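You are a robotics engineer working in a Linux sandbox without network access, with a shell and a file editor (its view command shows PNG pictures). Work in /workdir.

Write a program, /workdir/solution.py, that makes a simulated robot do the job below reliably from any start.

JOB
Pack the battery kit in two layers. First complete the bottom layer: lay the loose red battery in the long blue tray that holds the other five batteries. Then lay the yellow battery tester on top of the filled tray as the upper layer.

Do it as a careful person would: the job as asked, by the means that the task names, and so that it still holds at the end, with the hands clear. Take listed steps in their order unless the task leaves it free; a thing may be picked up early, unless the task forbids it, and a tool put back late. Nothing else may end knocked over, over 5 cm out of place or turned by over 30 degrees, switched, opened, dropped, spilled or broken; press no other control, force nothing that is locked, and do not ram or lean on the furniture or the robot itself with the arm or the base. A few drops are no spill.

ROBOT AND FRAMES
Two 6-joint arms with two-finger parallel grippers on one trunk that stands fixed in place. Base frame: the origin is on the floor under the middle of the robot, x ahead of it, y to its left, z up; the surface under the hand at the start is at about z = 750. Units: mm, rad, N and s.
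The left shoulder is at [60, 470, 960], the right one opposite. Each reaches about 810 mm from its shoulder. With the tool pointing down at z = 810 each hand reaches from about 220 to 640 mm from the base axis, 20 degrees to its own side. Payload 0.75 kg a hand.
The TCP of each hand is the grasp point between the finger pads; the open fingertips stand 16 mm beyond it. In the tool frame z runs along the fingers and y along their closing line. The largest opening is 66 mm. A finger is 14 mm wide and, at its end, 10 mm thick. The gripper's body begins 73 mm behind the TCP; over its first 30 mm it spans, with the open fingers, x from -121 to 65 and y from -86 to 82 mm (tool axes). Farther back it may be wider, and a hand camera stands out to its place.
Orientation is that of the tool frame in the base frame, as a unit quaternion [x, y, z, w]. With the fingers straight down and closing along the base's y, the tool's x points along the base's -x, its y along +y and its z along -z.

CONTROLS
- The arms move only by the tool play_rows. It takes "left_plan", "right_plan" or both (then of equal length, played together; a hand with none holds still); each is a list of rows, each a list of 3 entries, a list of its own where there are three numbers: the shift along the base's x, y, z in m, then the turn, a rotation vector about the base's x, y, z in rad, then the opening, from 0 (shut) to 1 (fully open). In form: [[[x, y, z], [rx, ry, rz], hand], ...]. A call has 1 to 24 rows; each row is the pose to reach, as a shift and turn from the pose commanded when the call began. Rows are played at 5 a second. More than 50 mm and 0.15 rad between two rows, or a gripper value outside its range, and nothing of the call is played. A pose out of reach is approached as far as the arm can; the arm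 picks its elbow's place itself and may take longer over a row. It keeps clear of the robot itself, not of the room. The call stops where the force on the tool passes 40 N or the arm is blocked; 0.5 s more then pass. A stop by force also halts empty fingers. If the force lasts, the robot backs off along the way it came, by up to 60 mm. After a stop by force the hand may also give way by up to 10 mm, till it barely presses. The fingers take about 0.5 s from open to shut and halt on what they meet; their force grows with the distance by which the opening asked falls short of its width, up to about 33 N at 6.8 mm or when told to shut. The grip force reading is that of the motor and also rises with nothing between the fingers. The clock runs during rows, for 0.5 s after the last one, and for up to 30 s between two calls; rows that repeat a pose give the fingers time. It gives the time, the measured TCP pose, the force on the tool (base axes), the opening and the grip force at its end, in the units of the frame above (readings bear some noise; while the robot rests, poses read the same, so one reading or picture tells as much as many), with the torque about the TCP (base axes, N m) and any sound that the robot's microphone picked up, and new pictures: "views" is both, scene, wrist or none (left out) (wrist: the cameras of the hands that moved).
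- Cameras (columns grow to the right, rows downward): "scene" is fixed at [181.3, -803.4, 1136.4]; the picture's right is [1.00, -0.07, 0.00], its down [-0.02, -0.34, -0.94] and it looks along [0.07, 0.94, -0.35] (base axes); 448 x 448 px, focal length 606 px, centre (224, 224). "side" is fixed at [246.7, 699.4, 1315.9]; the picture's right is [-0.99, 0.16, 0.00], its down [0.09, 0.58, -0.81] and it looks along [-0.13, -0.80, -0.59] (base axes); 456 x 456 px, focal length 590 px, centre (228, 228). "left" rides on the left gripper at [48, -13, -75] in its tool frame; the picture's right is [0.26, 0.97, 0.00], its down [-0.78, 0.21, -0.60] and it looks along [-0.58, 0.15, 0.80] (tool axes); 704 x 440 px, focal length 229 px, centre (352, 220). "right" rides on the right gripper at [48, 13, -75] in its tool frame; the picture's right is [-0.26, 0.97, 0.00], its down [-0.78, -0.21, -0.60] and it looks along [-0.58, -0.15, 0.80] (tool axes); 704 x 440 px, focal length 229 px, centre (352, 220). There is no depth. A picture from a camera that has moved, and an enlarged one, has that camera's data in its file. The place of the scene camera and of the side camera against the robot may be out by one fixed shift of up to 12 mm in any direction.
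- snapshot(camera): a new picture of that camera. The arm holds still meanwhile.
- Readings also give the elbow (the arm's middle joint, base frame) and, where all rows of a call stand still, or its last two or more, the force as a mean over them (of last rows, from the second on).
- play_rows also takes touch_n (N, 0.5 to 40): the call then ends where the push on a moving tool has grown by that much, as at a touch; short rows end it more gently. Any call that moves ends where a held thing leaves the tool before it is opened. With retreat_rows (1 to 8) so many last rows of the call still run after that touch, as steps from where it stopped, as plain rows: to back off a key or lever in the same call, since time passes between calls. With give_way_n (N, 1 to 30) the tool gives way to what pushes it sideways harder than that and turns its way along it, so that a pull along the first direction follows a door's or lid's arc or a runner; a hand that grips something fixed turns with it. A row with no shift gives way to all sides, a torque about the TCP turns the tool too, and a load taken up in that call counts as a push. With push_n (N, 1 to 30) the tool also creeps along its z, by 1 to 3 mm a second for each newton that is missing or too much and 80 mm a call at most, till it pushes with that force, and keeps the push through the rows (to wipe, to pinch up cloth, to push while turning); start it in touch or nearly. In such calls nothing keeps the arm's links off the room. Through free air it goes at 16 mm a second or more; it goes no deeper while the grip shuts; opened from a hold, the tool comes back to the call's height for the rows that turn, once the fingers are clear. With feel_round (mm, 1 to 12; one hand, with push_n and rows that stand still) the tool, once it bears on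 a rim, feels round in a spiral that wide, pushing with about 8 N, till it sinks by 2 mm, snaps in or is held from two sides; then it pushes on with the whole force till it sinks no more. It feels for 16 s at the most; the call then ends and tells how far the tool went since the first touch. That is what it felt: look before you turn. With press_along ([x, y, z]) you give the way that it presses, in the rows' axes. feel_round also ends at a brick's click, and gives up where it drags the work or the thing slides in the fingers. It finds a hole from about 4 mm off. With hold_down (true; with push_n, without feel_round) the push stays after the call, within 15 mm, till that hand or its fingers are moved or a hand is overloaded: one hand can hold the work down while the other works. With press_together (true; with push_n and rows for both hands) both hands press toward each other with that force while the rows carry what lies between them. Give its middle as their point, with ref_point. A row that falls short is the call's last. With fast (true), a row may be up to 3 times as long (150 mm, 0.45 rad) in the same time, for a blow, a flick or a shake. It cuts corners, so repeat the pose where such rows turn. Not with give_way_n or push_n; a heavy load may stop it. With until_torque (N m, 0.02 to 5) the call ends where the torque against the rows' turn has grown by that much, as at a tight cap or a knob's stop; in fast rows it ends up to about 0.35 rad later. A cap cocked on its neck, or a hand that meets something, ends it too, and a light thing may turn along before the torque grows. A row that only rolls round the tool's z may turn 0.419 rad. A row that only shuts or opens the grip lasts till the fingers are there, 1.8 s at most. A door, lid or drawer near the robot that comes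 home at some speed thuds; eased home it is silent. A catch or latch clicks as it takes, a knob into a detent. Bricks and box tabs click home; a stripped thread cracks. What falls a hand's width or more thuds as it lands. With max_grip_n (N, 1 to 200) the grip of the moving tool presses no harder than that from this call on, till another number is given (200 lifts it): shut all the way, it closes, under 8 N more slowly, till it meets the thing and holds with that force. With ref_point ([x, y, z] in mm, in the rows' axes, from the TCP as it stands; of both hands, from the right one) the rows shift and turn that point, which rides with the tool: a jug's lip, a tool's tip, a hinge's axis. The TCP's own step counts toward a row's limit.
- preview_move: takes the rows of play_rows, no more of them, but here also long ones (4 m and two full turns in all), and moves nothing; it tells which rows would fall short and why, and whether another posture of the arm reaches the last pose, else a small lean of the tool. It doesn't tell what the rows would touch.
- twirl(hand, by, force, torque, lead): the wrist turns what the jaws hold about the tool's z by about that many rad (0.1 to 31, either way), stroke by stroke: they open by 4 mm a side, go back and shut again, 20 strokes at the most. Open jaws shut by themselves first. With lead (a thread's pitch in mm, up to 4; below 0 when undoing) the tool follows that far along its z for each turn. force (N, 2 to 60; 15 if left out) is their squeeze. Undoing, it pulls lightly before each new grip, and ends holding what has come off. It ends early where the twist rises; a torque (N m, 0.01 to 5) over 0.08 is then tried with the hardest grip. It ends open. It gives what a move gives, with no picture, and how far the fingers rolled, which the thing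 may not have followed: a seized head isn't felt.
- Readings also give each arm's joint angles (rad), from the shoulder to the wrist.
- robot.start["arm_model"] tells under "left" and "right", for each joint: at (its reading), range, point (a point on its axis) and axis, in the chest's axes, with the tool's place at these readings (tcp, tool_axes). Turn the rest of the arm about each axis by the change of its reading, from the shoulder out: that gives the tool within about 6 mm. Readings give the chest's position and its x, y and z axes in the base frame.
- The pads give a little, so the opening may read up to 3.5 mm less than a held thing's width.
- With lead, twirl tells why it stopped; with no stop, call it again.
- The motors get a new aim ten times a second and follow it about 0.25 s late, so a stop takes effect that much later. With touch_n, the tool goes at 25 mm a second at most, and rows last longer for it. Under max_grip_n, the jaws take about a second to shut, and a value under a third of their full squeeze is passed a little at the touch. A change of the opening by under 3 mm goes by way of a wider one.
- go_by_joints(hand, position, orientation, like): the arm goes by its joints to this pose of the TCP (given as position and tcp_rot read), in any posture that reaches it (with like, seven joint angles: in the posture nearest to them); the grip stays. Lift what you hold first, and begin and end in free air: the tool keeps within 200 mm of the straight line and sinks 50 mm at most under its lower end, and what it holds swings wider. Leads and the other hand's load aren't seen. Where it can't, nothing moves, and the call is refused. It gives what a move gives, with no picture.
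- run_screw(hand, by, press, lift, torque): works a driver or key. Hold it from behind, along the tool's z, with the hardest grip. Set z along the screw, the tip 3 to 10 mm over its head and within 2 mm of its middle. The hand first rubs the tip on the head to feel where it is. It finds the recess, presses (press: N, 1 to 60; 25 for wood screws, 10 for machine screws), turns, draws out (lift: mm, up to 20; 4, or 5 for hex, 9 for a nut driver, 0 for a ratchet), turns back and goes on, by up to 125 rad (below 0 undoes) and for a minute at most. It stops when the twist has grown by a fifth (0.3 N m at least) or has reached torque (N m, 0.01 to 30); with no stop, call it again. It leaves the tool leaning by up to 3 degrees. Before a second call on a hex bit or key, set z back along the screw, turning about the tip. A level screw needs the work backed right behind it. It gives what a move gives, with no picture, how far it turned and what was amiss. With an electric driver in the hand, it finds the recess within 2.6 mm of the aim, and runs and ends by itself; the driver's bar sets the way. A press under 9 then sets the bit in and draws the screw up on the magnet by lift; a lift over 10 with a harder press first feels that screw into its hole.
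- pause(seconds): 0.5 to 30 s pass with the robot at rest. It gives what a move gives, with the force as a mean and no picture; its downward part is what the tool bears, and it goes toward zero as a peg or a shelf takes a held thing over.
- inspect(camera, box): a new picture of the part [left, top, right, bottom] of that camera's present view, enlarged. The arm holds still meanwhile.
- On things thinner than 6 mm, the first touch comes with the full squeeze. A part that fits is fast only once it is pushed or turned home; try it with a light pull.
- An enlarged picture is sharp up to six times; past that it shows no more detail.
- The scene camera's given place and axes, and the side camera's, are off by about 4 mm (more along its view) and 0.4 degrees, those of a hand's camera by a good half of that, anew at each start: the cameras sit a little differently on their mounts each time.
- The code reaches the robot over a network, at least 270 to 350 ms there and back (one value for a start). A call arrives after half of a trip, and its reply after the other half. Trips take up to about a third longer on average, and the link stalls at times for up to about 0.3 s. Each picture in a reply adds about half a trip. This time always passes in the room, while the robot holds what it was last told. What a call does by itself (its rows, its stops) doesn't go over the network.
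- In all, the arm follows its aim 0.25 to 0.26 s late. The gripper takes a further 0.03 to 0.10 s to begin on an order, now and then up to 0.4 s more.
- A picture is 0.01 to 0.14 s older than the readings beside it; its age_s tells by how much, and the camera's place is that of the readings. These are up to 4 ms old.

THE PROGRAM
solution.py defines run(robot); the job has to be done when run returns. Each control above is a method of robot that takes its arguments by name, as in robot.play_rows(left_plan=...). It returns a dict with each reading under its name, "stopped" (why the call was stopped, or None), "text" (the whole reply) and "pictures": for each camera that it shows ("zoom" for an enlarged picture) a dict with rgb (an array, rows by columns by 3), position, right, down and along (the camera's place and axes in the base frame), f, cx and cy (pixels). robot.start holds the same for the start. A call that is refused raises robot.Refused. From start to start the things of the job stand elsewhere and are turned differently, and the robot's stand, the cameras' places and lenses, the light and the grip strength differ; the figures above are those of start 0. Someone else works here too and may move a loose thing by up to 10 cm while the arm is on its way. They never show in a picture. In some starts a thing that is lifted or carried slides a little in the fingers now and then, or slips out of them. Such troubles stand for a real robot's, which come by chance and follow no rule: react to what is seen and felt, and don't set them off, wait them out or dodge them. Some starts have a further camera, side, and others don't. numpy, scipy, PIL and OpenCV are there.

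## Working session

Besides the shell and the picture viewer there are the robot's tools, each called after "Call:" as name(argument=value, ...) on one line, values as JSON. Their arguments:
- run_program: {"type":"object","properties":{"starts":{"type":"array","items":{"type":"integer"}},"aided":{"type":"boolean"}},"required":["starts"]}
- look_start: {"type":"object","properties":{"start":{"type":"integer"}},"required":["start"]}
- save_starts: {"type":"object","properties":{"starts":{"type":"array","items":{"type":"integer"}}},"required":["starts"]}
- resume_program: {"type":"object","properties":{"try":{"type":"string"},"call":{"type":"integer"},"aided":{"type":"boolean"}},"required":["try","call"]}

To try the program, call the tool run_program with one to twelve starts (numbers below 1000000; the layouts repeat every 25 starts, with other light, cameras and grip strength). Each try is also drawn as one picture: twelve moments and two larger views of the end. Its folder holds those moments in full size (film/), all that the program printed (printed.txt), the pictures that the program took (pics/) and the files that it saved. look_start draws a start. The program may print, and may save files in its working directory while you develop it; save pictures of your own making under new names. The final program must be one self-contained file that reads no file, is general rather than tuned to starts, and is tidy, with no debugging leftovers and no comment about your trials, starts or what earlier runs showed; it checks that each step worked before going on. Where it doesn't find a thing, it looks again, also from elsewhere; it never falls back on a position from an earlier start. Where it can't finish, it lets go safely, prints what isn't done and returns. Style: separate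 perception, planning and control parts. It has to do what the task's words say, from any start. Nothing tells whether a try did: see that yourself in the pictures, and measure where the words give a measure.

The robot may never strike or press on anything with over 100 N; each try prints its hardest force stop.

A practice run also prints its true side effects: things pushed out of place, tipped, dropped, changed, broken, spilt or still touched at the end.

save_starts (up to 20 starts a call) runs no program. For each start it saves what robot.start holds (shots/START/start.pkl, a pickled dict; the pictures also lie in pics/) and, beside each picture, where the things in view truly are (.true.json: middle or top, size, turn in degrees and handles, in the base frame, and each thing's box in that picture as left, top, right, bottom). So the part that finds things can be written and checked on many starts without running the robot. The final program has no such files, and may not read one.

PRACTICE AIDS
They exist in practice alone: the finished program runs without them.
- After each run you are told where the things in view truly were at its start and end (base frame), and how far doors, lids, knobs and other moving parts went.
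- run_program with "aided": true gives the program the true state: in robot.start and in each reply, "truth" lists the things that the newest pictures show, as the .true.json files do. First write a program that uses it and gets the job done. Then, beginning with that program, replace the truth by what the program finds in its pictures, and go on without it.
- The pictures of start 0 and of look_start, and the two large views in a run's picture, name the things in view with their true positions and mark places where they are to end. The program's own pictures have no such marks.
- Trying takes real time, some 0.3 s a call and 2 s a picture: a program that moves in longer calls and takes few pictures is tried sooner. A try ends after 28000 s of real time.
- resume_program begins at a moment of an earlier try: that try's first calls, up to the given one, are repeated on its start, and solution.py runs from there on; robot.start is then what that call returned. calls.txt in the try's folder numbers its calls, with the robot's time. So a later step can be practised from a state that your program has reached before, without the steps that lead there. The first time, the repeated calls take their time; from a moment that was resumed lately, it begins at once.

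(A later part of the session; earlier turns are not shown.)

```bash
cd /workdir; sed -n '/== packed battery True/,$p' runs/008_start3/log.txt | grep -v 'survey\|== gap\|sup 0\.[0-6]' | awk '/ mv/{printf "%s %s %s", $2,$3,$4; sub(/.* t[0-9.]+ [lr]/,""); sub(/rot \[[^]]*\]/,""); print; next} /fit#/{sub(/dz.*/,""); sub(/lk.*str [0-9.]*/,"")} {print}' | cut -c1-110 | sed -n '25,135p'
```

```text
== choose_grip tester -> ('left', 1.0, 30, 0) 
c90 t186.0 l [291.6  73.8 822.1] err [-1.4 -0.8 -0.6]  F [-4.8, 9.4, 5.7] w 66.1 
  fit#68 c91 tester z1.9 sup 0.94  t [323.9  63.5 750. ] yaw 161.2 tilt [-0. -0.] 
c92 t189.6 l [318.8  65.3 799.7] err [-1.5 -0.5  0.4]  F [-5.7, 10.2, 5.7] w 66.1 
c93 t191.6 l [318.8  65.3 799.7] err [ 0.6 -0.7 -0.2]  F [-3.8, 7.0, 4.4] w 66.1 
  fit#69 c94 tester z1.7 sup 0.94  t [323.8  63.  750. ] yaw 161.2 tilt [-0. -0.] 
c95 t195.5 l [318.7  64.8 774.5] err [1.7 0.  1.2]  F [-2.2, 3.0, 7.2] w 66.1 T
c96 t197.6 l [320.2  64.8 774.5] err [ 0.1  0.2 -0.4]  F [-1.3, 3.9, 5.9] w 66.1 T
== lower -> -0.4 66.1
== grasp tester ->  49.5
   !! 98 stopped in row 11 (left hand): the held thing left the tool; the commanded  
Starting over: the tester has slipped out of the fingers.
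c99 t204.8 l [317.4  69.2 872. ] err [ -1.2   2.6 -14.1]  F [1.4, -0.4, -10.3] w 0.1 
c100 t207.7 l [326.7 -61.8 878.5] err [-1.  -3.6 15.4]  F [-4.3, 5.9, 2.5] w 0.1 
  fit#70 c103 tray z2.1 sup 0.90  t [346.2 -99.  750. ] yaw 75.8 tilt [-0.1  0.2] 
== choose_grip tester -> ('left', 1.0, 30, 0) 
c105 t216.0 l [273.7  80.6 861.8] err [  4.    2.9 -10.4]  F [6.2, -14.8, -5.2] w 65.7 
  fit#71 c107 tester z2.2 sup 0.95  t [321.   74.2 750. ] yaw 160.2 tilt [-0.1 -0.1] 
== choose_grip tester -> ('left', 1.0, 30, 0) 
== choose_grip tester -> ('left', 1.0, 30, 0) 
c108 t221.7 l [289.9  84.6 822.1] err [-2.  -5.1 17.2]  F [-1.7, -2.9, 6.7] w 65.7 
  fit#73 c109 tester z2.0 sup 0.95  t [322.   74.  750.1] yaw 160.4 tilt [-0.1 -0.1] 
c110 t225.4 l [316.8  75.8 799.7] err [-0.7  4.2 -3.2]  F [-5.3, 9.2, 5.3] w 65.7 
c111 t227.5 l [316.8  75.8 796.5] err [0.8 0.6 0. ]  F [-4.5, 11.6, 4.6] w 65.7 
  fit#74 c112 tester z1.7 sup 0.94  t [322.   73.7 750. ] yaw 160.4 tilt [-0.1 -0. ] 
c113 t231.2 l [316.9  75.5 774.5] err [ 0.7  1.6 -0.1]  F [-3.5, 8.4, 6.9] w 65.7 T
== lower -> -0.1 65.7
== grasp tester ->  49.8
c115 t236.0 l [317.4  75.9 853.1] err [ -1.6   3.3 -19.8]  F [1.9, -0.6, -11.3] w 49.5 
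  fit#75 c116 tester z1.5 sup 0.92  t [ 8.6  0.1 26.5] yaw -0.1 tilt [-28.1   0.2] 
   !! 117 stopped in row 12 (left hand): the held thing left the tool; the commanded  
Starting over: the tester has slipped out of the fingers.
c118 t244.6 l [327.5 -62.  878.4] err [-2.5 -0.5  3. ]  F [-9.9, 21.5, -0.7] w 0.0 
  fit#76 c121 tray z2.0 sup 0.84  t [345.7 -99.4 750. ] yaw 75.9 tilt [-0.1  0.2] 
== choose_grip tester -> ('left', 1.0, 30, 0) 
c124 t257.1 l [271.6  91.8 861.9] err [ 3.2  2.8 -9.1]  F [6.2, -13.8, -4.8] w 65.9 
  fit#93 c126 tester z2.2 sup 0.77  t [312.8  40.9 760.7] yaw 132.5 tilt [-14.2  -1.9] 
  fit#95 c126 tester z2.2 sup 0.74  t [313.3  41.6 760.7] yaw 132.5 tilt [-14.  -3.] 
  fit#97 c126 tester z2.2 sup 0.78  t [312.3  40.2 760.7] yaw 132.6 tilt [-14.4  -0.9] 
  fit#101 c126 tester z2.2 sup 0.78  t [313.1  40.5 761. ] yaw 132.5 tilt [-14.5  -1.9] 
== choose_grip tester -> ('right', 0, 15, 0) 
c127 t266.4 l [ 290.  380. 1000.] err [-1.6 -4.1  8.5]  F [2.0, -3.3, -8.7] w 65.9 
c129 t273.5 r [304.8  43.  883.7] err [ 0.8 -2.7 -3.7]  F [-12.4, -28.4, -2.9] w 66.1 
  fit#103 c131 tester z2.0 sup 0.96  t [291.4  49.2 762.2] yaw 135.3 tilt [-1.5  0. ] 
  fit#105 c131 tester z2.0 sup 0.96  t [304.6  35.  762.8] yaw 135.3 tilt [-11.3   0.6] 
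== choose_grip tester -> ('right', 0, 15, 0) 
== choose_grip tester -> ('right', 0, 15, 0) 
c132 t279.6 r [304.   37.  839.8] err [-1.9  1.5  4.7]  F [2.0, 4.9, 5.8] w 66.1 
  fit#107 c133 tester z1.9 sup 0.95  t [304.5  34.8 762.5] yaw 135.6 tilt [-11.3   0.5] 
c134 t283.1 r [303.3  36.3 809. ] err [-0.6 -1.   1.1]  F [2.6, 6.5, 5.3] w 66.1 
  fit#108 c135 tester z1.6 sup 0.88  t [304.5  34.8 762.5] yaw 135.8 tilt [-11.3   0.6] 
c136 t286.9 r [303.2  36.3 784.1] err [-0.  -1.4 -0.2]  F [1.7, 5.2, 5.3] w 66.1 T
== lower -> -0.2 66.1
== grasp tester ->  50.1
   !! 138 stopped in row 11 (right hand): the held thing left the tool; the commanded 
Starting over: the tester has slipped out of the fingers.
c139 t294.2 r [301.   29.3 870.7] err [ -1.5  -2.8 -17.6]  F [-1.4, -3.9, -8.3] w 0.1 
c141 t301.6 r [ 290. -380. 1000.] err [ 4.9  8.2 26.4]  F [11.6, 5.2, 3.1] w 0.1 
c144 t309.4 l [327.1 -62.3 878.4] err [1.4 3.8 0.8]  F [-8.4, 18.2, -1.1] w 65.9 
  fit#109 c146 tray z2.0 sup 0.81  t [346.5 -99.5 750. ] yaw 75.9 tilt [0. 0.] 
== choose_grip tester -> ('right', 0, 15, 0) 
c150 t321.4 l [ 290.  380. 1000.] err [ 0.4 -4.2  0.5]  F [9.4, -3.6, -1.1] w 65.9 
c152 t328.8 r [304.3  37.  884.3] err [ 0.3 -5.3 -3.4]  F [-14.4, -28.5, -3.6] w 65.7 
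  fit#124 c154 tester z2.1 sup 0.95  t [297.9  23.  763.4] yaw 138.7 tilt [-11.4   0.4] 
== choose_grip tester -> ('right', 0, 10, 0) 
== choose_grip tester -> ('right', 0, 10, 0) 
c155 t334.5 r [292.6  29.  838.9] err [-0.8  1.   5.8]  F [2.8, 4.6, 6.0] w 65.7 
  fit#126 c156 tester z1.8 sup 0.92  t [298.8  23.1 764. ] yaw 138.8 tilt [-11.3   0.6] 
c157 t338.0 r [296.9  25.2 810.1] err [-5.1  0.9  0.7]  F [-0.2, 1.7, 6.1] w 65.7 
c158 t340.1 r [296.9  25.2 810.1] err [-0.1 -1.9 -3.1]  F [-6.7, -12.6, 3.4] w 65.7 
c159 t342.1 r [296.9  25.2 807. ] err [ 0.5 -1.2 -1.5]  F [-11.4, -23.0, 1.8] w 65.7 
  fit#127 c160 tester z1.5 sup 0.89  t [298.9  22.8 764.1] yaw 139.0 tilt [-11.4   0.6] 
c161 t345.8 r [296.9  24.9 785.2] err [0.9 0.4 3.1]  F [-0.8, -4.7, 4.2] w 65.7 T
c162 t347.9 r [297.4  24.9 785.2] err [0.8 0.8 1.2]  F [2.0, 5.3, 5.4] w 65.7 T
c163 t349.9 r [298.1  25.6 785.2] err [-0.4 -0.6 -1.3]  F [-0.6, -1.8, 4.7] w 65.7 T
== lower -> -1.3 65.7
== grasp tester ->  49.8
c165 t354.7 r [298.1  24.9 866.1] err [ -2.7  -6.5 -29.9]  F [-0.3, -3.0, -10.1] w 49.8 
c166 t357.1 r [295.4  18.4 867.9] err [1.1 1.6 2.3]  F [-1.5, -3.2, -9.5] w 49.8 
c168 t362.7 r [258.5 -18.1 835.7] err [0.6 0.3 8.5]  F [6.8, 15.0, -6.0] w 49.8 
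  fit#130 c169 tester z1.0 sup 0.89  t [ 2.1 -0.2 21.3] yaw 179.9 tilt [10.7  0.2] 
  fit#131 c169 tray z1.0 sup 1.00  t [349.4 -99.1 750. ] yaw 79.3 tilt [-0.  0.] 
   !! 170 stopped in row 10 (right hand): the held thing left the tool; the commanded 
Starting over: the tester has slipped out of the fingers.
c171 t368.8 r [340.6 -94.6 871.4] err [ -2.4  -1.8 -15.5]  F [-1.0, -1.5, -9.8] w 0.0 
c173 t374.7 r [349.4 -99.1 885. ] err [ 1.3  5.  18.9]  F [-11.7, -15.8, -1.7] w 0.0 
  fit#132 c176 tray z2.2 sup 0.99  t [ 342.9 -107.8  750. ] yaw 79.3 tilt [ 0. -0.] 
== choose_grip tester -> ('right', 0, 10, 0) 
c179 t386.9 r [290.5  30.8 886.5] err [ 2.3 -1.  -1.2]  F [-12.1, -28.7, -3.1] w 65.9 
  fit#133 c181 tester z2.7 sup 0.99  t [284.  -47.6 753. ] yaw 79.0 tilt [-0.1  0.3] 
== choose_grip tester -> ('right', 0, 0, 0) 
c182 t393.0 r [284.3 -45.  872.3] err [ -3.9  -0.6 -13.5]  F [9.1, 20.8, -3.0] w 65.9 
  fit#135 c184 tester z1.9 sup 0.99  t [280.5 -45.9 753.5] yaw 79.9 tilt [-0.3 -0.3] 
== choose_grip tester -> ('right', 0, 0, 0) 
== choose_grip tester -> ('right', 0, 0, 0) 
c185 t397.9 r [279.5 -43.  827.8] err [ 3.1  0.5 17.7]  F [3.2, 4.8, 5.6] w 65.9 
  fit#137 c186 tester z1.9 sup 0.99  t [280.1 -45.9 753.3] yaw 80.0 tilt [-0.3 -0.4] 
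c187 t401.5 r [280.  -45.9 799. ] err [0.2 0.7 2.3]  F [2.4, 2.6, 5.9] w 65.9 
  fit#138 c188 tester z1.5 sup 0.98  t [279.2 -45.6 753.4] yaw 80.2 tilt [-0.2 -0.4] 
   !! 189 stopped in row 9 (right hand): the force on the tool changed by as much as  
c189 t404.9 r [279.1 -45.6 772.8] err [ 1.8  3.2 12.9]  F [-3.6, -6.9, -0.3] w 65.8 T STOP
   !! 190 stopped in row 7 (right hand): the force on the tool changed by as much as  
c190 t407.1 r [279.3 -44.  772.8] err [ 3.3  4.5 12.2]  F [2.3, 5.7, 2.5] w 65.7 T STOP
== lower -> 12.4 65.7
Starting over: the fingers did not get round the tester.
c192 t411.3 r [282.6 -39.5 872.1] err [ -0.7  -2.5 -12.3]  F [-0.8, -0.5, -9.1] w 65.8 
c193 t416.2 r [ 342.9 -107.8  885. ] err [-0.6  5.9  4.9]  F [7.6, 12.9, -5.3] w 65.8 
  fit#139 c195 tray z2.1 sup 0.98  t [ 342.8 -101.9  750. ] yaw 79.0 tilt [ 0.  -0.1] 
  fit#140 c197 tester z2.6 sup 0.98  t [273.  -49.9 751.7] yaw 79.7 tilt [-0.1  0.2] 
== packed tester False [37.7 78.5  1.8] 1 [-0.1  0.3]
== choose_grip tester -> ('right', 0, -5, 0) 
```

View /workdir/runs/008_start3/film.png

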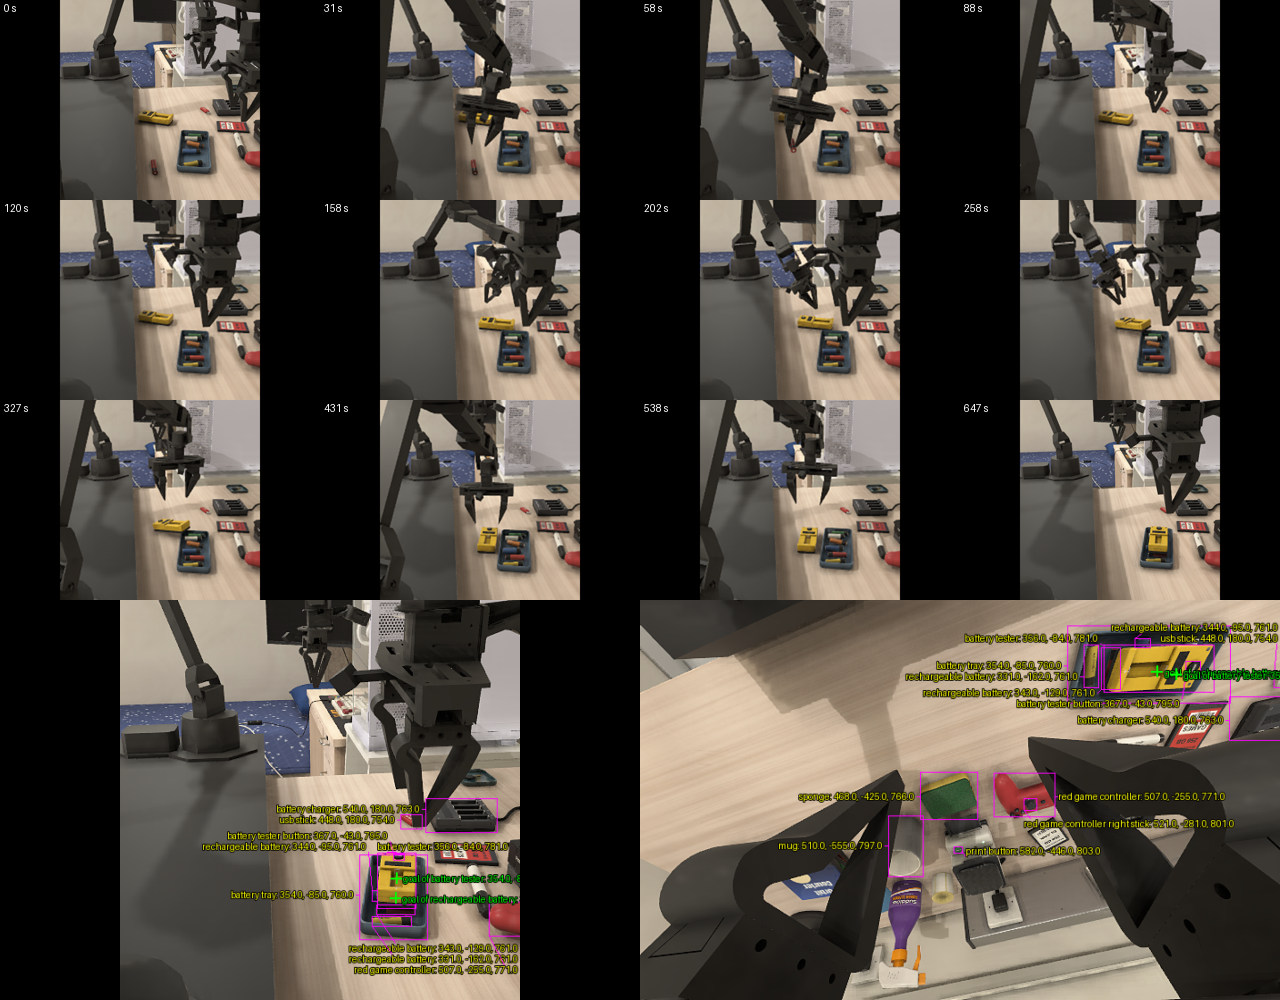

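```bash
cd /workdir; cat > dev/lg.sh <<'E'
#!/bin/bash
# lg.sh run from to : compact log
sed -n "/$2/,/$3/p" /workdir/runs/$1*/log.txt | grep -v 'survey\|choose_grip' | awk '/ mv/{printf "%s %s", $2,$4; sub(/.* t[0-9.]+ [lr]/,""); sub(/rot \[[^]]*\]/,""); print; next} /fit#/{sub(/ w \[.*/,"")} {print}' | sed 's/  */ /g' | cut -c1-130
E
chmod +x dev/lg.sh; dev/lg.sh 008_start18 'fingers' '== packed battery' | tail -n +5 | head -75; dev/lg.sh 008_start8 '== grasp battery' '== packed battery' | grep -v fit#
```

```text
 fit#4 c8 tray z3.1 sup 0.86 lk 1.0 vis 0.59 str 2.0 t [294.9 -95. 750. ] yaw 16.8 tilt [-0. -0.] dz 2.4
c10 r [294.9 -95. 885. ] err [-1.3 -7.1 0.4] F [-7.5, -13.0, 1.0] w 66.1 
 fit#5 c12 tray z2.1 sup 0.97 lk 1.0 vis 0.95 str 0.6 t [309.2 -98.7 750. ] yaw 17.4 tilt [-0. 0.] dz 1.9
== gap [-38. 0. 10.7] 90
c15 r [ 290. -380. 1000.] err [ 3. 5.7 -1.9] F [8.2, 4.4, -2.4] w 66.1 
 fit#6 c17 battery z7.0 sup 0.28 lk 0.4 vis 1.00 str 0.2 t [ 546.2 -264.9 757. ] yaw 16.3 tilt [0. 0.] dz 2.4
 fit#7 c17 battery z7.0 sup 0.26 lk 0.0 vis 1.00 str 0.3 t [ 541.4 -266.3 757. ] yaw -163.8 tilt [-0. -0.] dz 1.8
 fit#8 c17 battery z7.0 sup 0.29 lk 0.4 vis 1.00 str 0.3 t [ 549.1 -263.4 755.3] yaw 16.3 tilt [ 0. -0.] dz 2.6
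 fit#9 c17 battery z7.0 sup 0.25 lk 0.0 vis 1.00 str 0.3 t [ 541.5 -266.3 757.1] yaw -163.8 tilt [-0.1 -0. ] dz 1.9
 fit#10 c17 battery z7.0 sup 0.14 lk 0.0 vis 1.00 str 0.3 t [ 549.3 -263.4 762.8] yaw 16.4 tilt [15.2 -0.5] dz 1.6
 fit#11 c17 battery z7.0 sup 0.16 lk 0.0 vis 1.00 str 0.7 t [ 539.7 -266.7 764.5] yaw -163.4 tilt [-17.3 0.2] dz 0.9
 fit#12 c17 battery z7.0 sup 0.26 lk 0.4 vis 1.00 str 0.3 t [ 547. -264.1 760.9] yaw 15.6 tilt [-14.2 0.1] dz 2.4
 fit#13 c17 battery z7.0 sup 0.21 lk 0.0 vis 1.00 str 0.4 t [ 548.1 -264. 761.4] yaw -163.1 tilt [17.1 0.2] dz 2.2
 fit#14 c18 battery z7.0 sup 0.28 lk 0.0 vis 1.00 str 0.4 t [ 519.2 -272.6 757. ] yaw 15.0 tilt [-0. 0.] dz 1.5
 fit#15 c18 battery z7.0 sup 0.19 lk 0.0 vis 1.00 str 0.3 t [ 512.4 -273.4 757. ] yaw -171.0 tilt [-0. -0.] dz 2.2
 fit#16 c18 battery z7.0 sup 0.26 lk 0.0 vis 1.00 str 0.3 t [ 518.5 -272.8 757.9] yaw 14.9 tilt [-0. 0.] dz 1.6
 fit#17 c18 battery z7.0 sup 0.18 lk 0.0 vis 1.00 str 0.3 t [ 511.5 -273.7 756.7] yaw -170.9 tilt [-0. -0.] dz 2.0
 fit#18 c18 battery z7.0 sup 0.26 lk 0.0 vis 1.00 str 0.3 t [ 514.6 -273.8 762.2] yaw 13.1 tilt [13.2 0.7] dz 1.8
 fit#19 c18 battery z7.0 sup 0.21 lk 0.0 vis 1.00 str 0.4 t [ 516.1 -273. 761.3] yaw -167.9 tilt [-12.8 -0.2] dz 2.2
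 fit#20 c18 battery z7.0 sup 0.35 lk 0.0 vis 1.00 str 0.5 t [ 520. -272.6 763. ] yaw 17.5 tilt [-15.1 0.5] dz 1.5
 fit#21 c18 battery z7.0 sup 0.23 lk 0.0 vis 1.00 str 0.2 t [ 514.8 -273.8 762.6] yaw -165.8 tilt [14.4 -0.2] dz 1.7
 fit#22 c19 battery z7.0 sup 0.33 lk 0.0 vis 0.83 str 0.7 t [ 489.5 -276.1 757. ] yaw 2.1 tilt [-0. 0.] dz 2.1
 fit#23 c19 battery z7.0 sup 0.27 lk 0.0 vis 0.72 str 1.1 t [ 478.1 -277.8 757. ] yaw -178.7 tilt [-0. -0.] dz 1.3
 fit#24 c19 battery z7.0 sup 0.33 lk 0.0 vis 0.83 str 0.7 t [ 489.6 -275.7 756.7] yaw 2.2 tilt [-0. -0.] dz 2.0
 fit#25 c19 battery z7.0 sup 0.26 lk 0.0 vis 0.72 str 1.1 t [ 477. -278.2 758.7] yaw -178.6 tilt [-0.1 -0. ] dz 1.2
 fit#26 c19 battery z7.0 sup 0.32 lk 0.0 vis 0.84 str 1.1 t [ 482. -278.6 763.5] yaw -1.2 tilt [18. 0.6] dz 1.3
 fit#27 c19 battery z7.0 sup 0.24 lk 0.0 vis 0.90 str 1.4 t [ 502.2 -274.1 759.5] yaw -178.0 tilt [-8.3 -0.2] dz 3.0
 fit#28 c19 battery z7.0 sup 0.29 lk 0.0 vis 1.00 str 0.6 t [ 499.8 -277.5 763.1] yaw 11.0 tilt [-15.5 1.3] dz 1.5
 fit#29 c19 battery z7.0 sup 0.27 lk 0.0 vis 0.94 str 0.5 t [ 492.7 -277.8 763.4] yaw -173.5 tilt [16.4 0.2] dz 1.3
 fit#30 c20 battery z7.0 sup 0.11 lk 0.0 vis 1.00 str 0.5 t [ 563.8 -258.3 757. ] yaw 20.6 tilt [-0. 0.] dz 1.9
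 fit#31 c20 battery z7.0 sup 0.10 lk 0.0 vis 1.00 str 0.5 t [ 560.6 -256.7 757. ] yaw -154.8 tilt [0. 0.] dz 0.6
 fit#32 c20 battery z7.0 sup 0.12 lk 0.0 vis 1.00 str 0.6 t [ 563.7 -258.2 757.1] yaw 19.4 tilt [-0. 0.] dz 1.9
 fit#33 c20 battery z7.0 sup 0.14 lk 0.0 vis 1.00 str 0.7 t [ 559. -257. 760.4] yaw -155.1 tilt [0.1 0. ] dz 0.5
 fit#34 c20 battery z7.0 sup 0.15 lk 0.0 vis 0.77 str 1.7 t [ 545.2 -262.1 769. ] yaw 38.0 tilt [15.1 -0.2] dz -1.0
 fit#35 c20 battery z7.0 sup 0.12 lk 0.0 vis 0.87 str 0.6 t [ 562.3 -255.4 764.1] yaw -153.7 tilt [-12.3 -0.9] dz 1.1
 fit#36 c20 battery z7.0 sup 0.18 lk 0.0 vis 0.94 str 2.4 t [ 533.8 -268.5 771. ] yaw 29.5 tilt [-12.4 1.1] dz -1.9
 fit#37 c20 battery z7.0 sup 0.19 lk 0.2 vis 0.94 str 2.1 t [ 548. -261. 769.6] yaw -153.5 tilt [24.5 -0.4] dz -1.3
 fit#38 c23 battery z17.3 sup 0.30 lk 0.0 vis 1.00 str 0.2 t [474.4 -88.1 757. ] yaw 64.0 tilt [-0. 0.] dz -0.8
 fit#39 c23 battery z17.3 sup 0.12 lk 0.0 vis 1.00 str 0.5 t [477.3 -82.1 757. ] yaw -114.7 tilt [ 0. -0.] dz -1.5
 fit#40 c24 battery z17.3 sup 0.19 lk 0.0 vis 1.00 str 0.3 t [481.4 -73.3 757. ] yaw 62.1 tilt [-0. 0.] dz 1.5
 fit#41 c24 battery z17.3 sup 0.11 lk 0.0 vis 1.00 str 0.2 t [482.2 -72.5 757. ] yaw -117.1 tilt [-0. 0.] dz -0.7
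 fit#42 c25 battery z17.3 sup 0.24 lk 0.0 vis 1.00 str 0.6 t [512.1 94.2 757. ] yaw 80.7 tilt [ 0. -0.] dz 2.7
 fit#43 c25 battery z17.3 sup 0.08 lk 0.0 vis 1.00 str 0.6 t [514.4 94.7 757. ] yaw -87.7 tilt [ 0.1 -0. ] dz -0.0
 fit#44 c26 battery z17.3 sup 0.21 lk 0.7 vis 0.57 str 1.0 t [ 472.1 -113.8 757. ] yaw 102.5 tilt [-0. -0.] dz 0.0
 fit#45 c26 battery z17.3 sup 0.21 lk 0.0 vis 0.42 str 1.0 t [ 472. -113.5 757. ] yaw -78.5 tilt [ 0. -0.] dz 0.2
 fit#46 c28 battery z15.5 sup 0.96 lk 0.0 vis 1.00 str 0.6 t [ 210.6 -188.8 757. ] yaw 124.8 tilt [-0. 0.] dz 4.0
 fit#47 c28 battery z15.5 sup 0.96 lk 0.5 vis 1.00 str 1.7 t [ 204.6 -194.7 757. ] yaw -55.4 tilt [-0. -0.] dz 10.9
c30 r [ 250.2 -223. 861.2] err [-2.3 -4.1 3.6] F [-8.7, -8.1, 1.2] w 66.1 
 fit#48 c32 battery z4.4 sup 0.74 lk 0.0 vis 1.00 str 1.6 t [ 213.1 -196.8 756.9] yaw 128.5 tilt [-0. 0.] dz 5.3
 fit#49 c32 battery z4.4 sup 0.74 lk 0.5 vis 0.96 str 0.5 t [ 216.3 -200.7 757. ] yaw -51.3 tilt [-0. -0.] dz 2.7
 fit#50 c32 battery z4.4 sup 0.72 lk 0.0 vis 1.00 str 0.6 t [ 213.5 -196.9 753.1] yaw 128.4 tilt [-0.1 0. ] dz 2.3
 fit#51 c32 battery z4.4 sup 0.74 lk 0.5 vis 0.96 str 0.5 t [ 216.3 -200.5 755.8] yaw -51.3 tilt [-0.2 -0. ] dz 2.0
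 fit#52 c32 battery z4.4 sup 0.73 lk 0.0 vis 1.00 str 2.4 t [ 213.3 -196.8 753.6] yaw 128.5 tilt [-0. 1.] dz 2.6
 fit#53 c32 battery z4.4 sup 0.72 lk 0.5 vis 0.96 str 2.1 t [ 214.7 -198.5 755.5] yaw -51.4 tilt [-1.8 -0.9] dz 2.5
 fit#54 c32 battery z4.4 sup 0.64 lk 0.0 vis 1.00 str 1.4 t [ 210.6 -193.3 751.4] yaw 128.1 tilt [-14.1 1.6] dz 2.8
 fit#55 c32 battery z4.4 sup 0.43 lk 0.0 vis 1.00 str 2.0 t [ 207.5 -189.5 749.2] yaw -52.0 tilt [21.4 0.9] dz 3.0
c33 r [ 236.4 -214.6 820.9] err [3.6 3.2 1.9] F [2.7, 0.6, 6.4] w 32.0 
 fit#56 c34 battery z3.3 sup 0.66 lk 0.4 vis 1.00 str 0.5 t [ 218.3 -200.4 757. ] yaw -51.2 tilt [ 0. -0.] dz 2.6
Starting over: the battery is no longer seen where it was.
c35 r [ 238.7 -211.6 873.4] err [ -3.1 -4.9 -12.7] F [-0.1, 1.4, -10.3] w 32.0 
c36 r [309.2 -98.7 885. ] err [2.8 1.4 8.5] F [-9.2, -13.9, -1.5] w 32.0 
 fit#57 c39 tray z2.2 sup 0.97 lk 1.0 vis 1.00 str 0.6 t [309.4 -99.1 750. ] yaw 17.2 tilt [ 0. -0.] dz 1.6
== gap [-40. 0. 10.7] 95
c41 r [ 246.3 -219.6 865.6] err [-0.4 1.8 -6.4] F [8.8, 9.9, -5.2] w 65.9 
 fit#58 c43 battery z4.2 sup 0.87 lk 0.0 vis 1.00 str 2.0 t [ 216. -197.7 756.9] yaw 128.5 tilt [-0. 0.] dz 6.1
 fit#59 c43 battery z4.2 sup 0.83 lk 0.4 vis 0.94 str 1.7 t [ 218.9 -201.2 756.9] yaw -51.5 tilt [-0.1 0. ] dz 4.8
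 fit#60 c43 battery z4.2 sup 0.86 lk 0.0 vis 1.00 str 0.7 t [ 216.4 -197.9 751.9] yaw 128.4 tilt [-0.1 -0. ] dz 2.0
 fit#61 c43 battery z4.2 sup 0.82 lk 0.4 vis 0.95 str 1.4 t [ 218.9 -201. 753. ] yaw -51.6 tilt [-0.5 0. ] dz 2.0
 fit#62 c43 battery z4.2 sup 0.86 lk 0.0 vis 1.00 str 2.5 t [ 216.1 -197.5 752.4] yaw 128.4 tilt [ 0.2 -0.1] dz 2.4
 fit#63 c43 battery z4.2 sup 0.80 lk 0.4 vis 0.96 str 2.1 t [ 216.9 -198.4 753.3] yaw -51.6 tilt [-2.7 -0.4] dz 2.3
 fit#64 c43 battery z4.2 sup 0.86 lk 0.0 vis 1.00 str 2.4 t [ 217. -198.6 752.3] yaw 128.4 tilt [-0.7 -0.1] dz 2.4
 fit#65 c43 battery z4.2 sup 0.47 lk 0.0 vis 1.00 str 2.1 t [ 212. -192.2 749.9] yaw -51.6 tilt [23.7 -1. ] dz 2.6
c44 r [ 245. -223. 816.3] err [ 3.4 1.7 11. ] F [1.8, 1.4, 6.6] w 31.8 
 fit#66 c45 battery z3.5 sup 0.70 lk 0.5 vis 1.00 str 2.4 t [ 215.8 -200.2 757.3] yaw -51.0 tilt [ 0.1 -0. ] dz 2.0
c46 r [ 224.4 -208.9 800.7] err [ 1.9 -0.3 -1.2] F [1.9, 0.0, 6.0] w 31.8 
== grasp battery -> 12.7
c27 r [ 345.6 -304.9 848.8] err [ -4.7 -3.7 -14.7] F [-0.2, 1.3, -11.2] w 12.7 
c29 r [ 432.2 -159.3 826.7] err [ 3.2 -1.1 7.7] F [-12.3, -12.3, 0.7] w 12.7 
c32 r [ 430.2 -161.7 797.9] err [2. 2.5 5.2] F [3.7, -0.4, 5.5] w 12.7 
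c33 r [ 430.2 -161.7 797.9] err [-1.7 1.2 -0.6] F [1.9, 2.2, 4.9] w 12.7 
c34 r [ 430.2 -161.7 797.3] err [-0.5 -0.9 -0.9] F [-5.1, -3.0, 3.5] w 12.7 
c36 r [ 429.9 -160. 771.9] err [ 0.5 -1.1 0.8] F [-2.5, -2.4, 6.0] w 12.7 T
c37 r [ 430.3 -161. 771.9] err [ 0. -0.5 0.2] F [-4.4, -4.5, 4.8] w 12.7 T
== lower -> 0.2 12.7
== release -> 21.7
c39 r [ 430.4 -161.4 871.5] err [ -3.4 -3. -22. ] F [0.1, 0.0, -8.6] w 21.7 
c40 r [ 426. -120.3 885.1] err [ 4.1 2.4 18.3] F [-10.9, -12.0, -0.9] w 21.7 
== gap [ 8. 0. 10.7] 85
== packed battery True [-42.4 -0.3 11.1] 95 [ 0.5 -0.1]
```

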